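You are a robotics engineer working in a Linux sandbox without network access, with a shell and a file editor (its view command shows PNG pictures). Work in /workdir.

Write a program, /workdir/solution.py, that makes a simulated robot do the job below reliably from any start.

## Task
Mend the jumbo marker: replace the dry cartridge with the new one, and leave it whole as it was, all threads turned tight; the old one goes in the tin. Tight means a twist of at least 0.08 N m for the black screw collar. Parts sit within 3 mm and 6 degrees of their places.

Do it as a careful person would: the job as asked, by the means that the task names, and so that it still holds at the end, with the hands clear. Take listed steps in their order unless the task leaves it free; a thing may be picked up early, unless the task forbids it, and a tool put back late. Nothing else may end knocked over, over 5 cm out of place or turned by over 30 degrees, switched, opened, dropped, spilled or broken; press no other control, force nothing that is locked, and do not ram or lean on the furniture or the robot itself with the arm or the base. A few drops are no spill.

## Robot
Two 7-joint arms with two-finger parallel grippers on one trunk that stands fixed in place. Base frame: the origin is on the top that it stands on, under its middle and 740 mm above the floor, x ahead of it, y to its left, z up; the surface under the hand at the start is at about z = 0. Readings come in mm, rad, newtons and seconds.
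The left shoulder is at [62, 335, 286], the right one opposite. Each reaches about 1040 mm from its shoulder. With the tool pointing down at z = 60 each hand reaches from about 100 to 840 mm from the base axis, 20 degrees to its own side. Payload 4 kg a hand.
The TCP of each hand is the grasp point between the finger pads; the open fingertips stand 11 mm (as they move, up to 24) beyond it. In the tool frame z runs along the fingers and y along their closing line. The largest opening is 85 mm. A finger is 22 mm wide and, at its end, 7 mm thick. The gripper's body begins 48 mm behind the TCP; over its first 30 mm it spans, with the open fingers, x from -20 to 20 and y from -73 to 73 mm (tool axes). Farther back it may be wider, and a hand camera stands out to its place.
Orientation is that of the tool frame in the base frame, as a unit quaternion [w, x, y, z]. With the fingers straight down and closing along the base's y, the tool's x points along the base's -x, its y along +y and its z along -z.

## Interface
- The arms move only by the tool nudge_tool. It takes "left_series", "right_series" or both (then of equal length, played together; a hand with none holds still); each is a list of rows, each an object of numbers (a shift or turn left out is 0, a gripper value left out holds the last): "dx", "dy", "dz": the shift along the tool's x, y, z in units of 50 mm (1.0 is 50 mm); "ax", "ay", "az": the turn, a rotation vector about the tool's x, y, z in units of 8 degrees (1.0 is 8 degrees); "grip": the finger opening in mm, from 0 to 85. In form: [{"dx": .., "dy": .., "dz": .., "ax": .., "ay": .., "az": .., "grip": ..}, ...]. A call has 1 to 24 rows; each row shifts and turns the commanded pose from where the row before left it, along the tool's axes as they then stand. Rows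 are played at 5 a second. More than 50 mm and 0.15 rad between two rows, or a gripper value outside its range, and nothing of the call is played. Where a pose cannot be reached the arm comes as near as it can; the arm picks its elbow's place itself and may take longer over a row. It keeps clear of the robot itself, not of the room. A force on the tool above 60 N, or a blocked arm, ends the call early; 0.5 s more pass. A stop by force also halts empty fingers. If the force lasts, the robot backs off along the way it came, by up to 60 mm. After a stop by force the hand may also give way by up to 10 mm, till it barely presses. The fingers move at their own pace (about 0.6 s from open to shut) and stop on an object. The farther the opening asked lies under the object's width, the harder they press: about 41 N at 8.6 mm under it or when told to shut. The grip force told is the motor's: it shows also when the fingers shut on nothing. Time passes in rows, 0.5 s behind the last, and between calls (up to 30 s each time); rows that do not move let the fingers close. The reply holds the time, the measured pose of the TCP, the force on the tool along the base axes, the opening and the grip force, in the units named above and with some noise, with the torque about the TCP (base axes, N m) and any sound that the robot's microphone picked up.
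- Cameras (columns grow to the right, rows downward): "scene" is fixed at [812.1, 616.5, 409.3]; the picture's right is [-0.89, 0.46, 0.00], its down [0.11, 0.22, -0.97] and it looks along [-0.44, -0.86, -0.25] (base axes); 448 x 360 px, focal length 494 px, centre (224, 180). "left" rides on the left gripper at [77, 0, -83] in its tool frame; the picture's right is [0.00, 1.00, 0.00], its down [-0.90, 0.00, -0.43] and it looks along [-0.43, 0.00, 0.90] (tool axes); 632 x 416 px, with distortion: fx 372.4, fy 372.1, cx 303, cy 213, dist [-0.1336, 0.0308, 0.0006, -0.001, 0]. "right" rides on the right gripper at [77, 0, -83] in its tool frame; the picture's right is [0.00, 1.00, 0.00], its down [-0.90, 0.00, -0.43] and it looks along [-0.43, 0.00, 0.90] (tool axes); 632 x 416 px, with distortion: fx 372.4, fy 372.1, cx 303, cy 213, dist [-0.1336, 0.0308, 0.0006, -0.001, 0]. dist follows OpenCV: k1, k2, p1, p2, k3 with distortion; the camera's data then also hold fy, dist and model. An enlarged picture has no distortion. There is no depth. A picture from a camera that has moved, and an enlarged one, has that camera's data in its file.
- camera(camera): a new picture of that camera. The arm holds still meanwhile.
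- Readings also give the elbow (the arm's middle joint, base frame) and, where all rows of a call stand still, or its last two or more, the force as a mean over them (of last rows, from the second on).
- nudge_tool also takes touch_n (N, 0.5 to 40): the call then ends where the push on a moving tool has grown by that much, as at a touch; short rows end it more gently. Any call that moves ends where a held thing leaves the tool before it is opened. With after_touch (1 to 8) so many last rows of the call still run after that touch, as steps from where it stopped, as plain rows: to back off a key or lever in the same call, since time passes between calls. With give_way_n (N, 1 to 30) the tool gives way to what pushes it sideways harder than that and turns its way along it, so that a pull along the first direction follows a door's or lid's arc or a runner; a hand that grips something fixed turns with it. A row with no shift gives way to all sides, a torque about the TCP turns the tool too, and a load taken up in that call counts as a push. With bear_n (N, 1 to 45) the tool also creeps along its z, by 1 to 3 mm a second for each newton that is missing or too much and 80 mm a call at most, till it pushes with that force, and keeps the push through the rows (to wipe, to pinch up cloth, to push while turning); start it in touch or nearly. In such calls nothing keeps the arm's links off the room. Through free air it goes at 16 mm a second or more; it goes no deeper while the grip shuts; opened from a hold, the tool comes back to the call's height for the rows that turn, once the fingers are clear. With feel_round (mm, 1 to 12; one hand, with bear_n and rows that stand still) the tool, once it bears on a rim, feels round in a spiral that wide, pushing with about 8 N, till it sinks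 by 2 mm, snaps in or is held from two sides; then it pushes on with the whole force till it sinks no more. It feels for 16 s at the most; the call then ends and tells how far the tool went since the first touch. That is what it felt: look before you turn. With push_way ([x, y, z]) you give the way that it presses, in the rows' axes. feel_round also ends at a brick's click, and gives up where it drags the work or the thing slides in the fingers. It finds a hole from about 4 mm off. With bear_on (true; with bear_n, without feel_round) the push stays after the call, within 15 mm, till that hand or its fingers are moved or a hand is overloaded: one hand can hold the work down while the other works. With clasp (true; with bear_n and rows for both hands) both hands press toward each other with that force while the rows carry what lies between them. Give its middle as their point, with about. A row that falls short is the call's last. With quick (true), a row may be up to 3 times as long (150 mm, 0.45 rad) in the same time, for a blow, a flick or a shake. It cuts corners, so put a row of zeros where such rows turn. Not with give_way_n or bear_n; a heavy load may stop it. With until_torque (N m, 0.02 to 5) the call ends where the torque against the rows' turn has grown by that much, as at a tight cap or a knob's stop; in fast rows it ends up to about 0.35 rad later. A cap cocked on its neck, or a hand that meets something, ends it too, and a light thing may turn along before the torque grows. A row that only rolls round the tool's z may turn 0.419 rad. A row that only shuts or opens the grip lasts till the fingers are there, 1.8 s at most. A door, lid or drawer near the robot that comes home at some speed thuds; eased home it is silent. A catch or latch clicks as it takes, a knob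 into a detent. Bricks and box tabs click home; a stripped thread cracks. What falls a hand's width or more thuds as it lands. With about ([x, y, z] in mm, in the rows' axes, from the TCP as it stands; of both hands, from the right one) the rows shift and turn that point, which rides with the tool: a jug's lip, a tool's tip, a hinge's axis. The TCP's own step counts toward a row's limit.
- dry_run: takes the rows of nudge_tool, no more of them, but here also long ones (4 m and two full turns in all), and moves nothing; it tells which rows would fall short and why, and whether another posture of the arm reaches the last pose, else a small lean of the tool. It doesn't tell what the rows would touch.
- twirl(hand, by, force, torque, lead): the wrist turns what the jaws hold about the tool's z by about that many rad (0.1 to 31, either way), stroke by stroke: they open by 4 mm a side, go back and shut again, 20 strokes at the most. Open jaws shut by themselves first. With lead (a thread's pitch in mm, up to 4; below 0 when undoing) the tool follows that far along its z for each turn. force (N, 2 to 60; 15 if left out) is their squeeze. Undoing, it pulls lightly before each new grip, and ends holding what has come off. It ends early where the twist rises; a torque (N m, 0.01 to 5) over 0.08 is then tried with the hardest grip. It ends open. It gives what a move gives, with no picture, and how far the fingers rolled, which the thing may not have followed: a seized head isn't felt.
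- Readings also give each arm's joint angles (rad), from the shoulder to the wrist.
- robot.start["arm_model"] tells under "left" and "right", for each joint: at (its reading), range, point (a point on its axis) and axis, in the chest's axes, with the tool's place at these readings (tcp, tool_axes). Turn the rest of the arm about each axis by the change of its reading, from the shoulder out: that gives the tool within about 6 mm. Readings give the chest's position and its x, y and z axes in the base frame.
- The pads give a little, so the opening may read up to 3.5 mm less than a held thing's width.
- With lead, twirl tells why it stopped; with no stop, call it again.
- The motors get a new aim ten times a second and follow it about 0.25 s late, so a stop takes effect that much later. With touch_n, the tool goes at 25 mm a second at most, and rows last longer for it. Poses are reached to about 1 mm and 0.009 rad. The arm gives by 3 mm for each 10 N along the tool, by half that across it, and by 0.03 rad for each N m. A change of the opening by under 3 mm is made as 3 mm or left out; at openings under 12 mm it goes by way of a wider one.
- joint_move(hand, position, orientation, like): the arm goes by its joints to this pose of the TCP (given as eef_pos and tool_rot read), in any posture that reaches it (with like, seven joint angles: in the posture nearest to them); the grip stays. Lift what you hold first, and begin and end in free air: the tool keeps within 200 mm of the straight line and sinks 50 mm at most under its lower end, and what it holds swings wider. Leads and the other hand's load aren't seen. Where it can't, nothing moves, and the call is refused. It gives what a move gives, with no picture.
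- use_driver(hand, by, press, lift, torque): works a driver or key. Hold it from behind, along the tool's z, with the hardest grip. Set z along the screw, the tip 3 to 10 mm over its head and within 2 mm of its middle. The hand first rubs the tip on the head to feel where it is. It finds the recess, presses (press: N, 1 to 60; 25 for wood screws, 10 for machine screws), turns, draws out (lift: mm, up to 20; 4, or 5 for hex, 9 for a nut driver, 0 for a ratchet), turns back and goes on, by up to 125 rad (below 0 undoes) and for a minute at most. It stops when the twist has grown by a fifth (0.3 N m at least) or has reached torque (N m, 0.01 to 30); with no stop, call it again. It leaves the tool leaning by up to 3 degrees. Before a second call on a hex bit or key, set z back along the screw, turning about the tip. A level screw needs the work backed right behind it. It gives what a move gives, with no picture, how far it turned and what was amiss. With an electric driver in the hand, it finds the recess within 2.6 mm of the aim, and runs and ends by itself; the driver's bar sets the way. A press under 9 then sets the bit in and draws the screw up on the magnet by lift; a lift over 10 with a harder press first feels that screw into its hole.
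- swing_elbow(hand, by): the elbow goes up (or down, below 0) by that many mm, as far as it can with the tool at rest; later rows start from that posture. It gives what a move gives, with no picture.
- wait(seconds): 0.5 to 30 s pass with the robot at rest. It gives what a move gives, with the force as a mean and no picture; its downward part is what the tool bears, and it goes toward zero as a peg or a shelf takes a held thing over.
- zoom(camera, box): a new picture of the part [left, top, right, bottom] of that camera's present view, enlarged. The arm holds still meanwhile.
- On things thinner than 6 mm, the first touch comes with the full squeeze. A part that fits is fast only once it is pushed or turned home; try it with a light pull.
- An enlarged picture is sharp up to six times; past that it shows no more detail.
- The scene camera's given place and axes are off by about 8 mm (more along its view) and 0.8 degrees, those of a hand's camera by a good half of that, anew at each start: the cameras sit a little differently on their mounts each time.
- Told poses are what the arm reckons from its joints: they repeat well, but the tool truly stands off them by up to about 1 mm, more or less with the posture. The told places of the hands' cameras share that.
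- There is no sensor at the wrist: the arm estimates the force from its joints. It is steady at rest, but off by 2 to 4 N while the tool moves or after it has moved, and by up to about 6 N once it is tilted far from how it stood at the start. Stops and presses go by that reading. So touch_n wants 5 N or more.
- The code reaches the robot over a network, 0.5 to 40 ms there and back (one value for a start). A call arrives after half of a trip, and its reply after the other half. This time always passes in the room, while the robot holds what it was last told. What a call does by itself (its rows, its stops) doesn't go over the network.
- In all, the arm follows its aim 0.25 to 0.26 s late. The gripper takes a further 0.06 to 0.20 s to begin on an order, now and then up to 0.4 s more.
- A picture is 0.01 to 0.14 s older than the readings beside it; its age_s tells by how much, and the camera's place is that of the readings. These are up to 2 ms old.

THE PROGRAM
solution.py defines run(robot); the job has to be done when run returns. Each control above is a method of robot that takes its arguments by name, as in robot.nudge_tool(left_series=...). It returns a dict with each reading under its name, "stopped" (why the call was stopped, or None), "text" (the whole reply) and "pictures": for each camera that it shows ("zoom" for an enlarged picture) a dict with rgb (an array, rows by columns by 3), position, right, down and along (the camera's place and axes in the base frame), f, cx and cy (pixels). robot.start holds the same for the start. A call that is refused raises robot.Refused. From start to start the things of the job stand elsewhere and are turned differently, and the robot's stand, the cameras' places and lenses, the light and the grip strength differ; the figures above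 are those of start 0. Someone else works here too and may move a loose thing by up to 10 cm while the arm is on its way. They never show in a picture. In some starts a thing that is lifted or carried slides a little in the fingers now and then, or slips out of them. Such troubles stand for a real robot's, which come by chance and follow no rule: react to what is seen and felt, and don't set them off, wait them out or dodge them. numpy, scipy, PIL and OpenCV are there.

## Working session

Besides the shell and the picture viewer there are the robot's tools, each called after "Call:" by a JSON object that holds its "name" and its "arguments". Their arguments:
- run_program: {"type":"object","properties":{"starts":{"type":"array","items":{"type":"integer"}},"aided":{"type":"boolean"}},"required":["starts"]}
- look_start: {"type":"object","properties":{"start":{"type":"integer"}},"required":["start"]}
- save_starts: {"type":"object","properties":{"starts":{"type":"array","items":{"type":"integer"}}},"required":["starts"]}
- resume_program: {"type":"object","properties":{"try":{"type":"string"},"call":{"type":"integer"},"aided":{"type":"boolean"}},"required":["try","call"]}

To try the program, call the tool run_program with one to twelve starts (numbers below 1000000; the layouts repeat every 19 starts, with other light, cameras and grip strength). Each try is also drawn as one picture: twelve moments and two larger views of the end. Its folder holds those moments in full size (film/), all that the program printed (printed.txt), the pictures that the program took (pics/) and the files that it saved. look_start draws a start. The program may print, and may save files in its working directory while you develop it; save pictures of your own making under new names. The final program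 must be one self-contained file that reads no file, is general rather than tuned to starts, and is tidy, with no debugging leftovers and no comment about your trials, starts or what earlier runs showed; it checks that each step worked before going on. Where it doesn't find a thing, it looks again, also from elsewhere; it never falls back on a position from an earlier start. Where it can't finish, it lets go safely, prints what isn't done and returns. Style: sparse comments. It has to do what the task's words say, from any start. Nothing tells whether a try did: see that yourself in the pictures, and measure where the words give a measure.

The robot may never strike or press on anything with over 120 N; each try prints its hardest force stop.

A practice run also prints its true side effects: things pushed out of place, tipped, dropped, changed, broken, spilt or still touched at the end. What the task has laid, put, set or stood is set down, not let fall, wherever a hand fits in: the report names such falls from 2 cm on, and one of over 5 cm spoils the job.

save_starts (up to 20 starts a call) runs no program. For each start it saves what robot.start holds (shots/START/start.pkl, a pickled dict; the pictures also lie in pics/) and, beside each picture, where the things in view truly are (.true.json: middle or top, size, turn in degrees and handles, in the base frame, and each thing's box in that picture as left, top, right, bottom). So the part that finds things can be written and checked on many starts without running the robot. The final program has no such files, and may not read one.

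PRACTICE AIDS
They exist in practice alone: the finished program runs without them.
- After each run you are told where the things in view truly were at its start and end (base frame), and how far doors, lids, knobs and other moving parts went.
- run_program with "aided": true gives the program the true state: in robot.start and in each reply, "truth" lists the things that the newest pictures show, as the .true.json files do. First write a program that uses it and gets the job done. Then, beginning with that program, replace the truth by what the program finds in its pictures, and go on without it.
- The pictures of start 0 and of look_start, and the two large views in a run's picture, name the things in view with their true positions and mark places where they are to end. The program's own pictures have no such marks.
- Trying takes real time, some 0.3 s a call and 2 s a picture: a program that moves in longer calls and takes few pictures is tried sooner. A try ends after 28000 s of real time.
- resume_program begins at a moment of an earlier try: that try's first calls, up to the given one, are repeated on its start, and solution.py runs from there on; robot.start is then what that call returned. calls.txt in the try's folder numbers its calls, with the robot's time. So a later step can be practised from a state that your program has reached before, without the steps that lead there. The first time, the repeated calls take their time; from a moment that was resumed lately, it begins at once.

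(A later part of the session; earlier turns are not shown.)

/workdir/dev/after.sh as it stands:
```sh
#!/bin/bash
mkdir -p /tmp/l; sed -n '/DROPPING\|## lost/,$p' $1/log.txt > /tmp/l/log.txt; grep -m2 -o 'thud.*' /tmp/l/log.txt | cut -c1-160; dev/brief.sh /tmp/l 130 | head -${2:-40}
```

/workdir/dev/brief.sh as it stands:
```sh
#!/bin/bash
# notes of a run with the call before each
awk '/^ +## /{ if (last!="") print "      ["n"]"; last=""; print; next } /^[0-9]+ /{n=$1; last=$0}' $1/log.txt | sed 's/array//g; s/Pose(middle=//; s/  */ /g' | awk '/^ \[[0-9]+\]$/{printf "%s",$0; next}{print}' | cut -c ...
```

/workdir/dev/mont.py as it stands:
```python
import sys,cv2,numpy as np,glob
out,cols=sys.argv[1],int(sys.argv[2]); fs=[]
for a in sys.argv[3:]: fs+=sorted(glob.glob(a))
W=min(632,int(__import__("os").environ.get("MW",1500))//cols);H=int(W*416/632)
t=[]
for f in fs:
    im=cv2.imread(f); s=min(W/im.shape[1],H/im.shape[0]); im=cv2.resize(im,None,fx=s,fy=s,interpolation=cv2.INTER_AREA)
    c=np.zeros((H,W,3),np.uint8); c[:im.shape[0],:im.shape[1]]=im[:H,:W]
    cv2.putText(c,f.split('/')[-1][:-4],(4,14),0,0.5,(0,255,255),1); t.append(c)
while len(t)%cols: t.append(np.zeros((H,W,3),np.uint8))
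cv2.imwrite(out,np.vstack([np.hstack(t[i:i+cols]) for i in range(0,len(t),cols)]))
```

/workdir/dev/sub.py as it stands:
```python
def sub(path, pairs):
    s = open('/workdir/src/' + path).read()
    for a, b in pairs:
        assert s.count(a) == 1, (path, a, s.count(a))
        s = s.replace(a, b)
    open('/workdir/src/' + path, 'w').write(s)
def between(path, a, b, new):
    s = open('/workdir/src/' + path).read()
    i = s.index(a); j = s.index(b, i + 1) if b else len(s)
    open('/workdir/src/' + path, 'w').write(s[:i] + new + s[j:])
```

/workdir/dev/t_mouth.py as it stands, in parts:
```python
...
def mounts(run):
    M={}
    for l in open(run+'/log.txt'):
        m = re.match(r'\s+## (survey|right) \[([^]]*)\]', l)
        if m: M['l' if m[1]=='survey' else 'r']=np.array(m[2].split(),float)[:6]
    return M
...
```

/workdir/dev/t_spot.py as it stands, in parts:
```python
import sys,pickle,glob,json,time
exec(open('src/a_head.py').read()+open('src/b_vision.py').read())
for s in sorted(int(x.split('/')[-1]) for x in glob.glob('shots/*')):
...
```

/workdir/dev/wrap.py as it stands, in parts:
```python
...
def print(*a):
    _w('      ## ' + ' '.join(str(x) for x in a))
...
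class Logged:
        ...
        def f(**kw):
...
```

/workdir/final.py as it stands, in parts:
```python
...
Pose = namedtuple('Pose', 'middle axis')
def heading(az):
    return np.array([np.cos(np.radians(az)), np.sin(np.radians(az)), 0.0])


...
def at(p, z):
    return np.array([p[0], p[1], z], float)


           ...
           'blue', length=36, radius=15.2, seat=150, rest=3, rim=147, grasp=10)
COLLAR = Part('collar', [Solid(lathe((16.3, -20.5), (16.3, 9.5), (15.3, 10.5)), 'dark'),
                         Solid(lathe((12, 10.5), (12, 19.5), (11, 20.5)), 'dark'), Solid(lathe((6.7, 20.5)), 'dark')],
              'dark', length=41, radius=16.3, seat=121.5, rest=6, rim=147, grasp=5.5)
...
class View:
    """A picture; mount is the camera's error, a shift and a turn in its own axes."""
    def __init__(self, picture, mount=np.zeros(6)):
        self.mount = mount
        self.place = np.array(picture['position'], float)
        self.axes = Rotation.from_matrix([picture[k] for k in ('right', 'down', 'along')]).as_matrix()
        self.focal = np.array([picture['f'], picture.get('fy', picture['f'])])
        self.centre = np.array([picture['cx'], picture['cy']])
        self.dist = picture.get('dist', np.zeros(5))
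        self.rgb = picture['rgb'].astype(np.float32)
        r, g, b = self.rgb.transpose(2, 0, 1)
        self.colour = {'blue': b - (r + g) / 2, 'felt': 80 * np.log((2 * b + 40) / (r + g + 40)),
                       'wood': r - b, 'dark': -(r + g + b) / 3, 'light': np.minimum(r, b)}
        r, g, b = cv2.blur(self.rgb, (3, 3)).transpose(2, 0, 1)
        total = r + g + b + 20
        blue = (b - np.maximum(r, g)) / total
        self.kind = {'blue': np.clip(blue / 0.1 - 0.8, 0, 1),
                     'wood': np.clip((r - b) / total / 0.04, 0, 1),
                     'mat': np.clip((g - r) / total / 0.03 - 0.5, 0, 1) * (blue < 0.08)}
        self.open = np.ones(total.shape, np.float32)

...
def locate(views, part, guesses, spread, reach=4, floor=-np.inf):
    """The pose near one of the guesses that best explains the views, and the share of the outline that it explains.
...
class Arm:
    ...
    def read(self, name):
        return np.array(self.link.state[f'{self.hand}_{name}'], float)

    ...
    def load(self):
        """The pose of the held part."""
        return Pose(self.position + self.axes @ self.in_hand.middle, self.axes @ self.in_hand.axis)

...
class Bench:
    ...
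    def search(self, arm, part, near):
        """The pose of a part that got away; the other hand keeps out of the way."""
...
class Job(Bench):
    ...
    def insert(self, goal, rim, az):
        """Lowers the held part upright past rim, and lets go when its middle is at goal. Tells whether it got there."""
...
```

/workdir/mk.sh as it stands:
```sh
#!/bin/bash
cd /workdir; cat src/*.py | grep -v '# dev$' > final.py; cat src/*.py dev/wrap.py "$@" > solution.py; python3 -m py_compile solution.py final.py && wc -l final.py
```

```bash
cd /workdir && for d in runs/041_*; do echo == $d; grep -h '## lost\|Stopped\|Traceback\|DROPPING' $d/log.txt | cut -c1-150; done; for s in 19 26; do echo START$s; grep -B3 -A3 '## lost nib' runs/041_start$s/log.txt | sed 's/J\[[^]]*\]//' | cut -c1-330; done; echo START3; dev/after.sh runs/041_start3 90 | tail -62
```

```text
== runs/041_start14
      ## DROPPING cap
      ## lost cap [430.6  -1.3 209.5]
      ## lost cap [382.01 238.92  32.83]
      ## lost cap [545.9   60.8   29.99]
      ## lost cap [382.21 241.34  23.75]
      ## lost cap [546.02  60.69  24.78]
== runs/041_start15
      ## DROPPING collar
      ## lost collar [430.2  -4.4 209.1]
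      ## lost collar [380.45 238.4   25.48]
      ## lost collar [565.8  217.78  25.87]
== runs/041_start16
      ## DROPPING cap
      ## lost cap [497.  80. 210.]
      ## lost cap [562.8  219.72  30.3 ]
== runs/041_start19
      ## DROPPING nib
      ## lost nib [478.3 170.1 209.4]
      ## Stopped: the nib is lost. Not done: take off the nib, lay the dry cartridge in the tin, fit the new cartridge, fit the nib, fit the collar, f
== runs/041_start20
      ## DROPPING nib
      ## lost nib [479.1 168.7 210.9]
      ## lost dry cartridge [430.3  -2.  166.5]
      ## lost nib [445.4  77.1 191. ]
      ## lost nib [381.57 238.55  14.25]
      ## lost cap [500.66  78.42  27.  ]
== runs/041_start21
      ## DROPPING nib
      ## lost nib [483.5  -0.4 209.4]
== runs/041_start22
      ## DROPPING new
      ## lost new cartridge [429.4   0.1 244.6]
      ## lost new cartridge [564.71 221.59  24.27]
      ## lost new cartridge [564.37 221.37  18.79]
== runs/041_start23
      ## DROPPING new
      ## lost new cartridge [430.2  -0.8 244.4]
== runs/041_start26
      ## DROPPING collar
      ## lost collar [605.2 139.8 209.6]
      ## lost nib [479.71  -0.09   0.  ]
      ## Stopped: the nib is lost. Not done: take off the nib, lay the dry cartridge in the tin, fit the new cartridge, fit the nib, fit the collar, f
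== runs/041_start27
      ## DROPPING dry
      ## lost dry cartridge [ 464.4 -207.8  218.9]
== runs/041_start3
      ## lost nib [467.6 137.9 209.3]
      ## lost nib [565.74 219.67  14.59]
      ## DROPPING collar
      ## lost collar [429.2  -1.5 210.1]
      ## Stopped: the collar is lost. Not done: fit the collar, fit the cap.
== runs/041_start55
      ## DROPPING new
      ## lost new cartridge [373.9  48.  244.2]
      ## lost new cartridge [625.77 109.01  22.21]
      ## lost new cartridge [374.38  48.13   0.  ]
      ## lost new cartridge [626.62 109.28  25.  ]
START19
121 dry l
      ## DROPPING nib
122 nud l t176 [478.3,170.1,209.4] az14.7 ln-0.0 F[-0.3,0.7,1.2] Tz-0.13 w25.7 g0 oz82.1     {NIB(641,67,7,168,82)}
      ## lost nib [478.3 170.1 209.4]
123 nud l t177 [478.3,170.2,209.5] az14.8 ln0.1 F[0.1,0.1,1.2] Tz-0.25 w28.9 g0 oz81.9   >> heard: thud   {NIB(682,85,-577,-117,55)}
124 nud l t178 [478.1,169.6,270.5] az14.8 ln0.2 F[0.7,-1.9,-1.4] Tz-0.15 w28.9 g0 oz81.8   >> heard: thud, thud, thud   {NIB(675,117,-726,-97,70)}
125 dry l   {NIB(675,117,-732,-140,91)}
START26
152 cam l
153 cam r
      ## sight nib [ 1.46  0.29 -0.02] 0.15702479338842976
      ## lost nib [479.71  -0.09   0.  ]
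154 nud l t223 [480.1,-0.1,210.2] az75.5 ln0.3 F[-1.7,1.7,-1.2] Tz-0.03 w49.9 g0 oz81.3  
155 dry l
156 nud l t225 [480.0,-0.3,209.8] az15.1 ln0.3 F[0.8,2.6,-1.5] Tz0.11 w49.9 g0 oz81.3  
START3
 [235] ## board [-0.16 -0.2 -0.01] [0.79 0.82]
 [249] ## refind new cartridge [-0.46 0.29 0. ] 0.8666666666666667
 [261] ## inspect new cartridge [-0.28 0.25 -0.11] [-0.52 0.15] 0.7790055248618785
 [265] ## inspect new cartridge [ 0.44 -0.36 0.38] [-0.32 0.27] 0.851985559566787
 [274] ## sight new cartridge [-0.05 -0.57 32.57] 0.8894736842105263
 [283] ## sight new cartridge [ 0.82 -1.78 -0.34] 0.8071428571428572
 [286] ## refind nib [0.27 0.02 0. ] 0.9210526315789473
 [297] ## refind nib [-0.36 0.23 0.01] 0.7368421052631579
 [300] ## refind nib [ 0.07 -0.05 0.01] 0.8421052631578947
 [321] ## lost nib [565.74 219.67 14.59]
 [328] ## spotted nib 0.8599603 [564.24 219.67 15. ] 16
 [338] ## examined ([564.11, 219.31, 13.72]), axis=([-0.97, -0.25, 0. ])) 0.9423076923076923
 [348] ## votes [0.98 0. 0.65 0. ] ([563.98, 219.21, 13.74]), axis=([-0.97, -0.25, -0. ])) 0.9273927392739274
 [351] ## refind nib [-0.07 0.35 0. ] 1.0
 [363] ## board [ 0.32 -0.32 0.04] [0.81 1. ]
 [373] ## inspect nib [ 0.13 -0.21 -1.43] [-0.17 -0.54] 0.6904761904761905
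 [377] ## inspect nib [-0.39 0.13 0.03] [-1.9 -0.82] 0.7411764705882353
 [389] ## sight nib [ 0.53 -1.75 0.26] 0.8571428571428571
 [392] ## refind collar [ 1.59 -0.15 -0.02] 0.9074074074074074
 [402] ## DROPPING collar
 [403] ## lost collar [429.2 -1.5 210.1]
 [408] ## sight collar [-1.66 -1.88 33.6 ] 0.2508361204013378
 [412] ## sight collar [ 1.03 -3.52 35.31] 0.21
 [424] ## spotted collar 0.6800749 [487.2 124. 25.3] 92
 [434] ## examined ([489.11, 126.82, 16.61]), axis=([-0.27, -0.96, -0.03])) 0.36860068259385664
 ## spotted collar 0.35499433 [502.2 79. 25.3] 24
 [439] ## spotted collar 0.6230731 [492.2 124. 25.3] 52
 [449] ## examined ([492.8 , 125.97, 18.8 ]), axis=([0.31, 0.95, 0.09])) 0.3169811320754717
 ## spotted collar 0.31315616 [499.7 84. 25.3] 88
 [454] ## spotted collar 0.7349796 [489.99 124.94 25.3 ] 92
 [464] ## examined ([489.4 , 127.58, 14.43]), axis=([-0.24, -0.97, 0.03])) 0.34812286689419797
 ## spotted collar 0.3455248 [499.99 79.94 25.3 ] 40
 [469] ## spotted collar 0.74737245 [487.89 122.44 25.3 ] 92
 [479] ## examined ([493.56, 125.51, 20.47]), axis=([0.25, 0.97, 0.04])) 0.3132075471698113
 ## spotted collar 0.34066105 [502.89 77.44 25.3 ] 128
 [484] ## spotted collar 0.3693675 [ 434.6 -287.56 25.3 ] 32
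 [488] ## spotted collar 0.4112366 [492.69 127.16 25.3 ] 76
 [498] ## examined ([488.75, 126.95, 15.53]), axis=([-0.25, -0.96, 0.08])) 0.35494880546075086
 ## spotted collar 0.24177174 [505.19 132.16 25.3 ] 144
 [505] ## spotted collar 0.6056734 [490.19 125.16 25.3 ] 0
 [515] ## examined ([492.86, 126.04, 18.97]), axis=([0.28, 0.96, 0.05])) 0.34962406015037595
 ## spotted collar 0.35440934 [500.19 77.66 25.3 ] 4
 [521] ## spotted collar 0.45977202 [ 434.79 -284.84 25.3 ] 148
 [537] ## examined ([ 425.51, -278.72, 31.7 ]), axis=([ 1. , -0.03, -0.06])) 0.45323741007194246
 [547] ## votes [ 0.3 0. 0.21 -0.11] ([ 425.04, -278.62, 31.8 ]), axis=([ 1. , -0.02, -0.05])) 0.2644927536231884
 ## spotted collar 0.3756609 [ 439.79 -172.34 25.3 ] 104
 [552] ## spotted collar 0.65675646 [492.49 124.94 25.3 ] 96
 [562] ## examined ([489.19, 127.69, 14.54]), axis=([-0.24, -0.97, 0.02])) 0.363013698630137
 ## spotted collar 0.31777966 [422.49 -0.06 25.3 ] 96
 [567] ## spotted collar 0.68197477 [487.89 122.44 25.3 ] 92
 [577] ## examined ([489.44, 126.94, 15.67]), axis=([-0.25, -0.97, -0.01])) 0.3877551020408163
 ## spotted collar 0.34010938 [422.89 -12.56 25.3 ] 156
 [582] ## spotted collar 0.34249717 [422.1 12.44 25.3 ] 24
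 [586] ## spotted collar 0.7476157 [495.19 122.16 25.3 ] 76
 [596] ## examined ([493.02, 126.08, 19.54]), axis=([0.3 , 0.95, 0.06])) 0.33584905660377357
 ## spotted collar 0.34645933 [497.69 79.66 25.3 ] 8
 [602] ## spotted collar 0.29731008 [427.69 -9.84 25.3 ] 92
 [606] ## spotted collar 0.51803213 [192.29 -37.34 25.3 ] 104
 ## spotted collar 0.41090176 [ 432.29 -287.34 25.3 ] 32
 [620] ## examined ([ 426.55, -279.65, 30.28]), axis=([ 1. , 0.01, -0.02])) 0.4460431654676259
 ## spotted collar 0.29503554 [ 422.29 -284.84 25.3 ] 68
 ## Stopped: the collar is lost. Not done: fit the collar, fit the cap.
```

View /workdir/runs/041_start3/film.png

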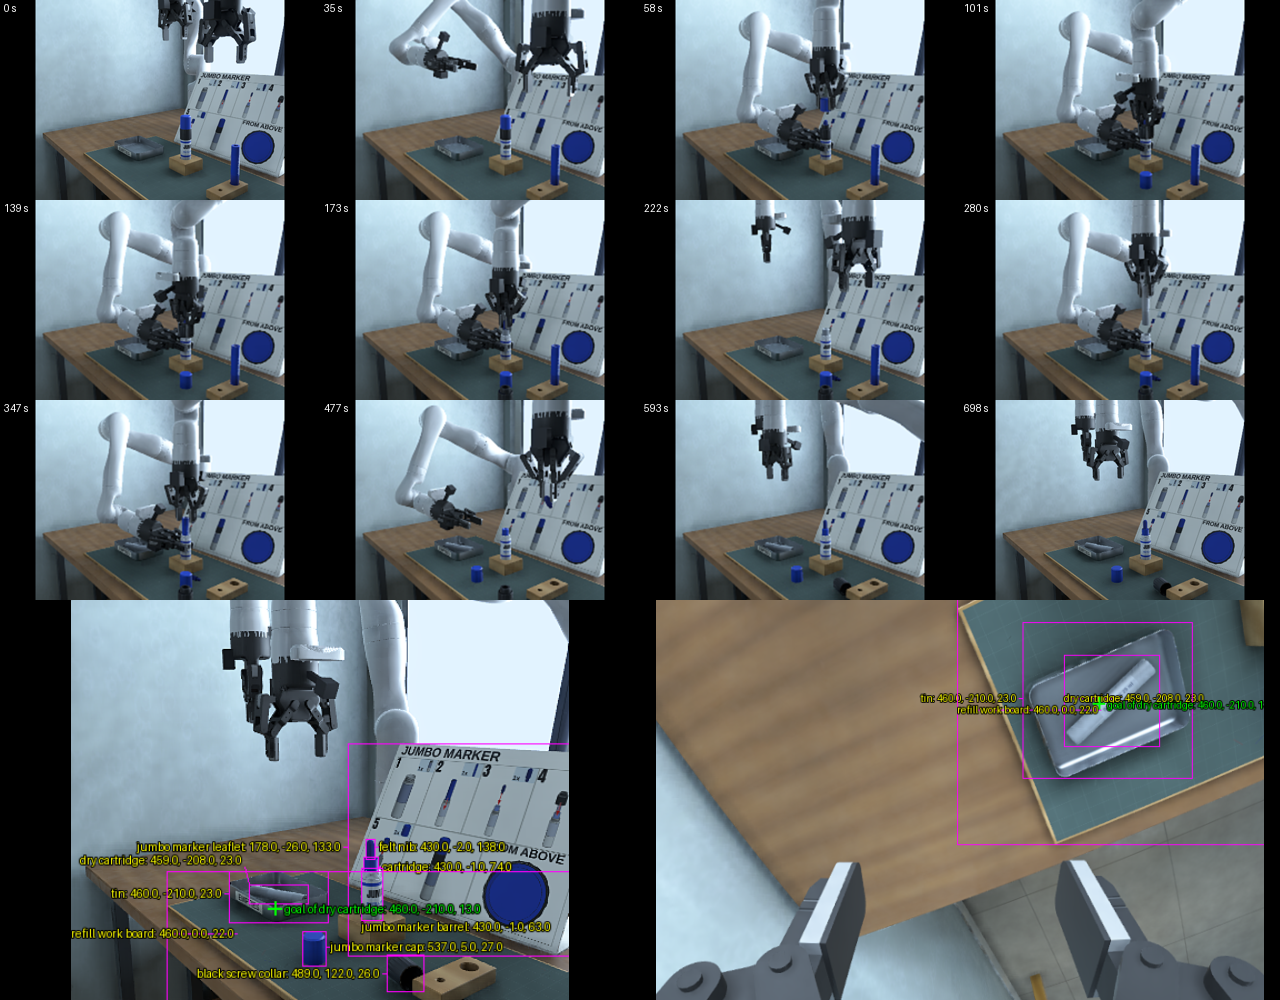

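```bash
cd /workdir && grep 'survey' runs/041_start3/log.txt; grep -o 'COL([^)]*)' runs/041_start3/log.txt | tail -1; ls runs/041_start3/pics | grep zoom.png | tr '\n' ' '; python3 dev/mont.py v/m.png 3 $(ls runs/041_start3/pics/*zoom.png | sed -n '9,14p'); echo; grep -A6 'DROPPING' runs/041_start26/log.txt | sed 's/J\[[^]]*\]//' | cut -c1-260; grep -n -o '^[0-9]* [a-z]* [lr]\|NIB([^)]*)' runs/041_start26/log.txt | grep -B1 NIB | grep -v '^--' | paste - - | head -12
```

```text
      ## survey [ -0.19   2.96   1.98   0.14   0.32  -0.11 429.49  -0.5   -0.11  -0.16   0.16  -0.05  -0.24  -0.01  -0.04] [0.99 1.   0.68 0.86 0.84]
COL(489,122,26,166,90)
164_zoom.png 169_zoom.png 175_zoom.png 180_zoom.png 371_zoom.png 376_zoom.png 381_zoom.png 386_zoom.png 471_zoom.png 476_zoom.png 486_zoom.png 491_zoom.png 502_zoom.png 507_zoom.png 517_zoom.png 522_zoom.png 537_zoom.png 542_zoom.png 554_zoom.png 559_zoom.png 582_zoom.png 592_zoom.png 602_zoom.png 607_zoom.png 618_zoom.png 623_zoom.png 637_zoom.png 642_zoom.png 667_zoom.png 
      ## DROPPING collar
94 nud l t146 [605.2,139.8,209.6] az-75.2 ln0.2 F[0.3,1.7,-0.2] Tz0.02 w46.1 g0 oz81.4   >> heard: thud, thud   {NIB(787,205,-730,-165,109) COL(623,10,26,-99,90)}
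      ## lost collar [605.2 139.8 209.6]
95 nud l t147 [605.3,138.9,210.4] az-75.1 ln0.0 F[-1.2,3.6,0.1] Tz0.0 w48.7 g0 oz81.4   >> heard: thud, thud   {NIB(946,151,-717,-61,104)}
96 nud l t148 [604.9,139.1,271.2] az-75.1 ln0.1 F[-0.1,0.4,-0.2] Tz-0.02 w48.7 g0 oz81.4     {NIB(1017,133,-734,145,90)}
97 dry l   {NIB(1018,133,-734,145,90)}
98 nud l t149 [539.5,198.5,271.3] az-75.1 ln0.0 F[-0.1,0.4,-0.3] Tz0.01 w48.7 g0 oz81.4     {NIB(1030,124,-734,-35,90)}
58:51 cam l	58:NIB(480,0,138,90,0)
75:66 nud l	75:NIB(480,1,138,90,0)
77:68 nud l	77:NIB(480,0,138,90,0)
82:73 nud l	82:NIB(479,0,138,90,0)
84:75 nud l	84:NIB(480,0,138,90,0)
88:79 nud l	88:NIB(479,0,138,90,0)
89:80 nud l	89:NIB(479,-1,138,90,0)
90:81 nud l	90:NIB(480,0,138,90,0)
94:85 nud l	94:NIB(479,0,138,90,0)
95:86 nud l	95:NIB(479,-1,138,90,0)
96:87 nud l	96:NIB(479,0,138,90,0)
105:94 nud l	105:NIB(787,205,-730,-165,109)
```

View /workdir/v/m.png

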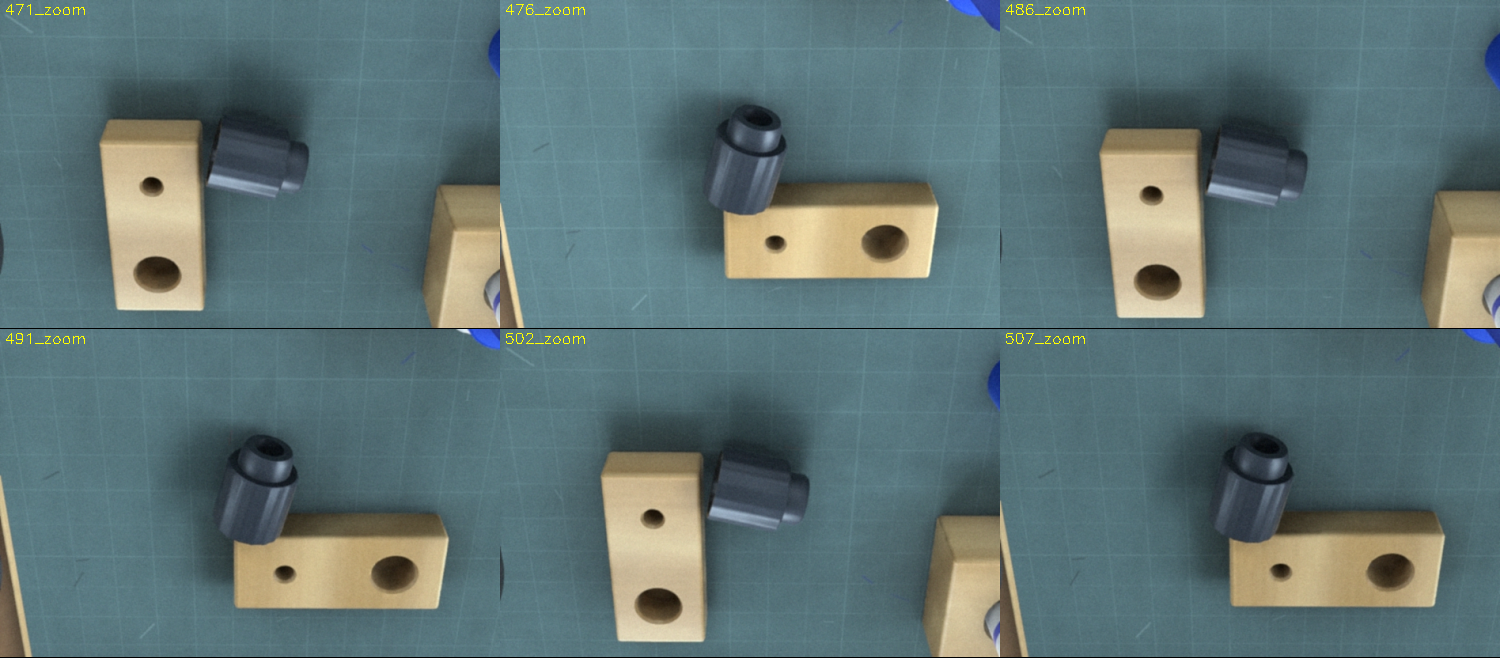

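```bash
cd /workdir && cat > dev/tint.py <<'E'
import sys, importlib.util, numpy as np, json, re, glob, cv2
from PIL import Image
spec = importlib.util.spec_from_file_location('f', '/workdir/final.py'); f = importlib.util.module_from_spec(spec); spec.loader.exec_module(f)
np.set_printoptions(precision=2, suppress=True, linewidth=200)
def nums(s): return np.array([float(x) for x in re.findall(r'-?\d+\.?\d*', s)])
def cases(run):
    pics = [p for p in sorted(glob.glob(run + '/pics/*.png')) if '/000_' not in p]
    k = 0; mounts = {}; col = None; recent = []
    for l in open(run + '/log.txt'):
        m = re.search(r'COL\(([^)]*)\)', l)
        if m: col = nums(m[1])
        if '## survey' in l: mounts['l'] = nums(l)[:6]
        if '## right' in l: mounts['r'] = nums(l)[:6]
        m = re.match(r'\d+ (cam|zoo) ([lr])', l)
        if m: recent.append((pics[k], m[2])); k += 1
        m = re.search(r'## (sight collar|refind collar|inspect collar|examined|votes)', l)
        if m:
            kind = m[1].split()[0]
            if kind == 'sight': use = recent[-2:]
            elif kind in ('examined', 'votes'): use = [r for r in recent if 'zoom' in r[0]][-2:]
            elif kind == 'inspect': use = recent[-2:] if recent[-1][1] == 'r' else recent[-1:]
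            else: use = recent[-1:]
            if kind == 'sight' and np.hypot(*nums(l)[:2]) > 3 or kind == 'sight' and nums(l)[-1] < .3: continue
            if kind in ('examined', 'votes') and (last != 'collar' or kind == 'examined' and np.linalg.norm(nums(l)[:2] - col[:2]) > 20): continue
            t = np.radians(col[4]); pose = f.Pose(col[:3], f.heading(col[3] + 90) * np.sin(t) + f.UP * np.cos(t))
            yield kind + ('_lying' if col[4] > 45 else ''), [(p, mounts[h]) for p, h in use], pose
        m = re.search(r'## spotted (\w+)', l)
        if m: last = m[1]
def V(p, mount):
    d = json.load(open(p[:-3] + 'json')); d['rgb'] = np.array(Image.open(p).convert('RGB')); return f.View(d, mount)
def chan(v, k, top):
    r, g, b = v.rgb.transpose(2, 0, 1)
    t = cv2.GaussianBlur(np.log((r + 15) * (b + 15) / (g + 15) ** 2), (0, 0), 0.8)
    return -(r + g + b) / 3 + k * np.minimum(t, top)
opts = (0, 0), (60, .1), (120, .1), (200, .1), (120, .3)
res = {}
for run in sorted(glob.glob('runs/04[01]_*')):
    for kind, use, pose in cases(run):
        vs = [V(*u) for u in use]; row = []
        for o in opts:
            for v in vs: v.colour['dark'] = chan(v, *o)
            p, m = f.locate(vs, f.COLLAR, [pose], (1.5, 1.5, 1.5, 1, 1, 3), 4)
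            row.append((m, np.linalg.norm(p.middle - pose.middle)))
        res.setdefault(kind, []).append(row)
        if 'lying' in kind: print(run[5:], kind, np.array(row)[:, 0])
for kind, r in res.items():
    r = np.array(r); print(kind, len(r), 'mean', r[..., 0].mean(0), 'min', r[..., 0].min(0), 'dev', r[..., 1].mean(0))
E
timeout 550 python3 dev/tint.py
```

```text
040_start17 examined_lying [0.27 0.32 0.35 0.41 0.35]
040_start17 votes_lying [0.27 0.29 0.32 0.38 0.33]
040_start17 refind_lying [0.43 0.4  0.46 0.41 0.46]
040_start17 refind_lying [0.38 0.43 0.48 0.43 0.48]
040_start17 examined_lying [0.32 0.32 0.36 0.39 0.35]
040_start17 votes_lying [0.27 0.28 0.34 0.35 0.34]
040_start17 refind_lying [0.39 0.4  0.4  0.38 0.4 ]
040_start17 examined_lying [0.31 0.34 0.39 0.37 0.38]
040_start17 votes_lying [0.33 0.38 0.3  0.31 0.34]
040_start17 refind_lying [0.44 0.48 0.52 0.54 0.52]
040_start2 examined_lying [0.41 0.38 0.4  0.43 0.4 ]
040_start2 votes_lying [0.34 0.36 0.4  0.41 0.4 ]
040_start2 refind_lying [0.39 0.37 0.48 0.46 0.48]
040_start2 refind_lying [0.39 0.43 0.45 0.54 0.45]
040_start2 refind_lying [0.37 0.43 0.39 0.42 0.39]
040_start2 examined_lying [0.39 0.41 0.46 0.48 0.46]
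040_start2 votes_lying [0.4  0.39 0.41 0.42 0.41]
040_start2 refind_lying [0.28 0.3  0.34 0.33 0.34]
040_start3 examined_lying [0.2  0.24 0.21 0.26 0.24]
040_start3 examined_lying [0.23 0.17 0.22 0.25 0.21]
040_start3 examined_lying [0.23 0.22 0.21 0.2  0.21]
040_start3 examined_lying [0.24 0.29 0.33 0.35 0.33]
040_start3 votes_lying [0. 0. 0. 0. 0.]
040_start3 examined_lying [0.21 0.24 0.26 0.25 0.25]
040_start3 examined_lying [0.25 0.3  0.32 0.35 0.32]
040_start3 examined_lying [0.16 0.25 0.25 0.28 0.26]
041_start15 examined_lying [0.34 0.35 0.36 0.36 0.36]
041_start15 votes_lying [0.32 0.34 0.35 0.38 0.35]
041_start15 refind_lying [0.23 0.26 0.32 0.32 0.32]
041_start15 refind_lying [0.26 0.28 0.34 0.41 0.34]
041_start15 examined_lying [0.33 0.34 0.39 0.41 0.39]
041_start15 votes_lying [0.23 0.24 0.34 0.34 0.34]
041_start15 refind_lying [0.38 0.42 0.39 0.36 0.39]
041_start15 examined_lying [0.3  0.32 0.32 0.35 0.32]
041_start15 votes_lying [0.29 0.34 0.37 0.33 0.37]
041_start15 refind_lying [0.35 0.42 0.45 0.52 0.45]
041_start26 examined_lying [0.6  0.66 0.73 0.75 0.73]
041_start26 votes_lying [0.66 0.68 0.68 0.66 0.68]
041_start3 examined_lying [0.52 0.61 0.65 0.69 0.65]
041_start3 examined_lying [0.51 0.62 0.7  0.75 0.7 ]
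041_start3 examined_lying [0.47 0.6  0.69 0.71 0.69]
041_start3 examined_lying [0.48 0.57 0.66 0.7  0.65]
041_start3 examined_lying [0.47 0.6  0.67 0.72 0.67]
041_start3 examined_lying [0.53 0.65 0.73 0.77 0.73]
041_start3 votes_lying [0. 0. 0. 0. 0.]
041_start3 examined_lying [0.58 0.68 0.68 0.65 0.67]
041_start3 examined_lying [0.52 0.58 0.61 0.61 0.61]
041_start3 examined_lying [0.56 0.65 0.67 0.67 0.67]
sight 64 mean [0.6  0.61 0.62 0.64 0.64] min [0.49 0.47 0.48 0.5  0.48] dev [1.25 1.25 1.25 1.24 1.26]
inspect 98 mean [0.66 0.66 0.66 0.66 0.65] min [0.34 0.35 0.32 0.35 0.32] dev [1.33 1.34 1.37 1.36 1.36]
refind 21 mean [0.92 0.94 0.94 0.89 0.93] min [0.67 0.75 0.78 0.72 0.78] dev [1.09 1.14 1.18 1.23 1.18]
examined_lying 25 mean [0.38 0.43 0.46 0.49 0.46] min [0.16 0.17 0.21 0.2  0.21] dev [2.01 2.14 2.1  1.97 2.04]
votes_lying 11 mean [0.28 0.3  0.32 0.33 0.32] min [0. 0. 0. 0. 0.] dev [2.4  2.37 2.33 2.28 2.34]
refind_lying 12 mean [0.36 0.39 0.42 0.43 0.42] min [0.23 0.26 0.32 0.32 0.32] dev [2.02 2.04 2.06 2.03 2.06]
```

```bash
cd /workdir && cat > dev/tint2.py <<'E'
exec(open('dev/tint.py').read().split('opts =')[0])
rng = np.random.default_rng(0)
for run in sorted(glob.glob('runs/04[01]_*')):
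    for kind, use, pose in cases(run):
        if kind != 'examined_lying' or pose.middle[2] > 35: continue
        vs = [V(*u) for u in use]; row = []
        off = np.r_[rng.normal(0, 3, 2), 0]; yaw = rng.uniform(0, 45)
        for k in 0, 120, 200:
            for v in vs: v.colour['dark'] = chan(v, k, .1)
            gs = [f.Pose(f.at(pose.middle + off, 25.3), f.heading(yaw + t)) for t in range(0, 360, 45)]
            out = []
            for spread, reach in ((10, 10, 4, 4, 4, 20), 14), ((6, 6, 1, 2, 2, 20), 9):
                p, m = f.locate(vs, f.COLLAR, gs, spread, reach); out += [m, np.linalg.norm(p.middle - pose.middle)]
            row.append(np.array(out))
        print(run[5:], *row)
E
timeout 550 python3 dev/tint2.py
```

```text
040_start17 [0.54 2.01 0.55 2.02] [0.68 2.05 0.68 2.04] [0.71 2.04 0.73 2.07]
040_start17 [0.62 1.86 0.61 1.9 ] [0.66 1.22 0.66 1.28] [0.69 0.95 0.69 1.01]
040_start17 [0.71 2.16 0.71 2.1 ] [0.77 1.98 0.77 1.97] [0.77 1.95 0.77 1.96]
040_start2 [0.64 1.57 0.64 1.6 ] [0.64 1.4  0.64 1.42] [0.68 1.35 0.68 1.34]
040_start2 [0.71 1.28 0.71 1.27] [0.78 1.28 0.78 1.25] [0.82 1.24 0.81 1.22]
041_start15 [0.79 1.68 0.8  1.69] [0.8  1.68 0.79 1.67] [0.79 1.63 0.78 1.67]
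041_start15 [0.59 2.1  0.61 1.97] [0.63 1.89 0.65 1.7 ] [0.69 1.74 0.68 1.67]
041_start15 [0.6  2.15 0.58 2.13] [0.64 1.87 0.64 1.88] [0.71 1.86 0.71 1.86]
041_start26 [0.65 1.35 0.64 1.31] [0.77 1.15 0.75 1.15] [0.77 1.14 0.76 1.14]
041_start3 [0.32 8.91 0.31 3.45] [0.66 0.92 0.67 0.96] [0.72 0.95 0.69 0.95]
041_start3 [0.34 8.98 0.26 2.72] [0.7  1.09 0.69 1.05] [0.75 1.06 0.75 1.06]
041_start3 [0.33 5.75 0.32 3.09] [0.69 1.11 0.69 1.09] [0.7  1.07 0.71 1.07]
041_start3 [0.32 8.47 0.32 2.92] [0.65 0.9  0.65 0.89] [0.72 0.82 0.68 0.77]
041_start3 [0.35 8.58 0.29 3.14] [0.66 1.13 0.66 1.15] [0.71 1.21 0.71 1.19]
041_start3 [0.36 8.9  0.29 2.53] [0.71 1.14 0.72 1.13] [0.77 1.14 0.78 1.14]
041_start3 [ 0.35 12.2   0.54  1.11] [0.68 1.14 0.69 1.12] [0.64 1.17 0.64 1.12]
041_start3 [ 0.35 10.6   0.33  2.9 ] [0.56 1.42 0.61 1.25] [0.62 1.27 0.6  1.22]
041_start3 [ 0.39 12.14  0.54  1.2 ] [0.64 1.14 0.66 1.15] [0.68 1.16 0.65 1.17]
```

```bash
cd /workdir && python3 - <<'E'
import sys; sys.path.insert(0,'dev')
from sub import *
sub('b_vision.py', [
("""        self.colour = {'blue': b - (r + g) / 2, 'felt': 80 * np.log((2 * b + 40) / (r + g + 40)),
                       'wood': r - b, 'dark': -(r + g + b) / 3, 'light': np.minimum(r, b)}
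""", """        dark, tint = -(r + g + b) / 3, cv2.GaussianBlur(np.log((r + 15) * (b + 15) / (g + 15) ** 2), (0, 0), 0.8)
        self.colour = {'blue': b - (r + g) / 2, 'felt': 80 * np.log((2 * b + 40) / (r + g + 40)), 'wood': r - b,
                       'dark': dark, 'black': dark + 130 * np.minimum(tint, 0.1), 'light': np.minimum(r, b)}
"""),
])
sub('a_head.py', [
("(15.3, 10.5)), 'dark'),", "(15.3, 10.5)), 'black'),"),
("(11, 20.5)), 'dark'), Solid", "(11, 20.5)), 'black'), Solid"),
])
E
./mk.sh && cp final.py solution.py && cp -r src old/src_v2e && grep -n 'print\|open(\|truth\|# dev' solution.py; md5sum solution.py
```

```text
1286 final.py
1284:        print(f'Stopped: {trouble}. Not done: {", ".join(step[0] for step in steps)}.')
9d26a38f39fb823183234f6a423d3a3f  solution.py
```

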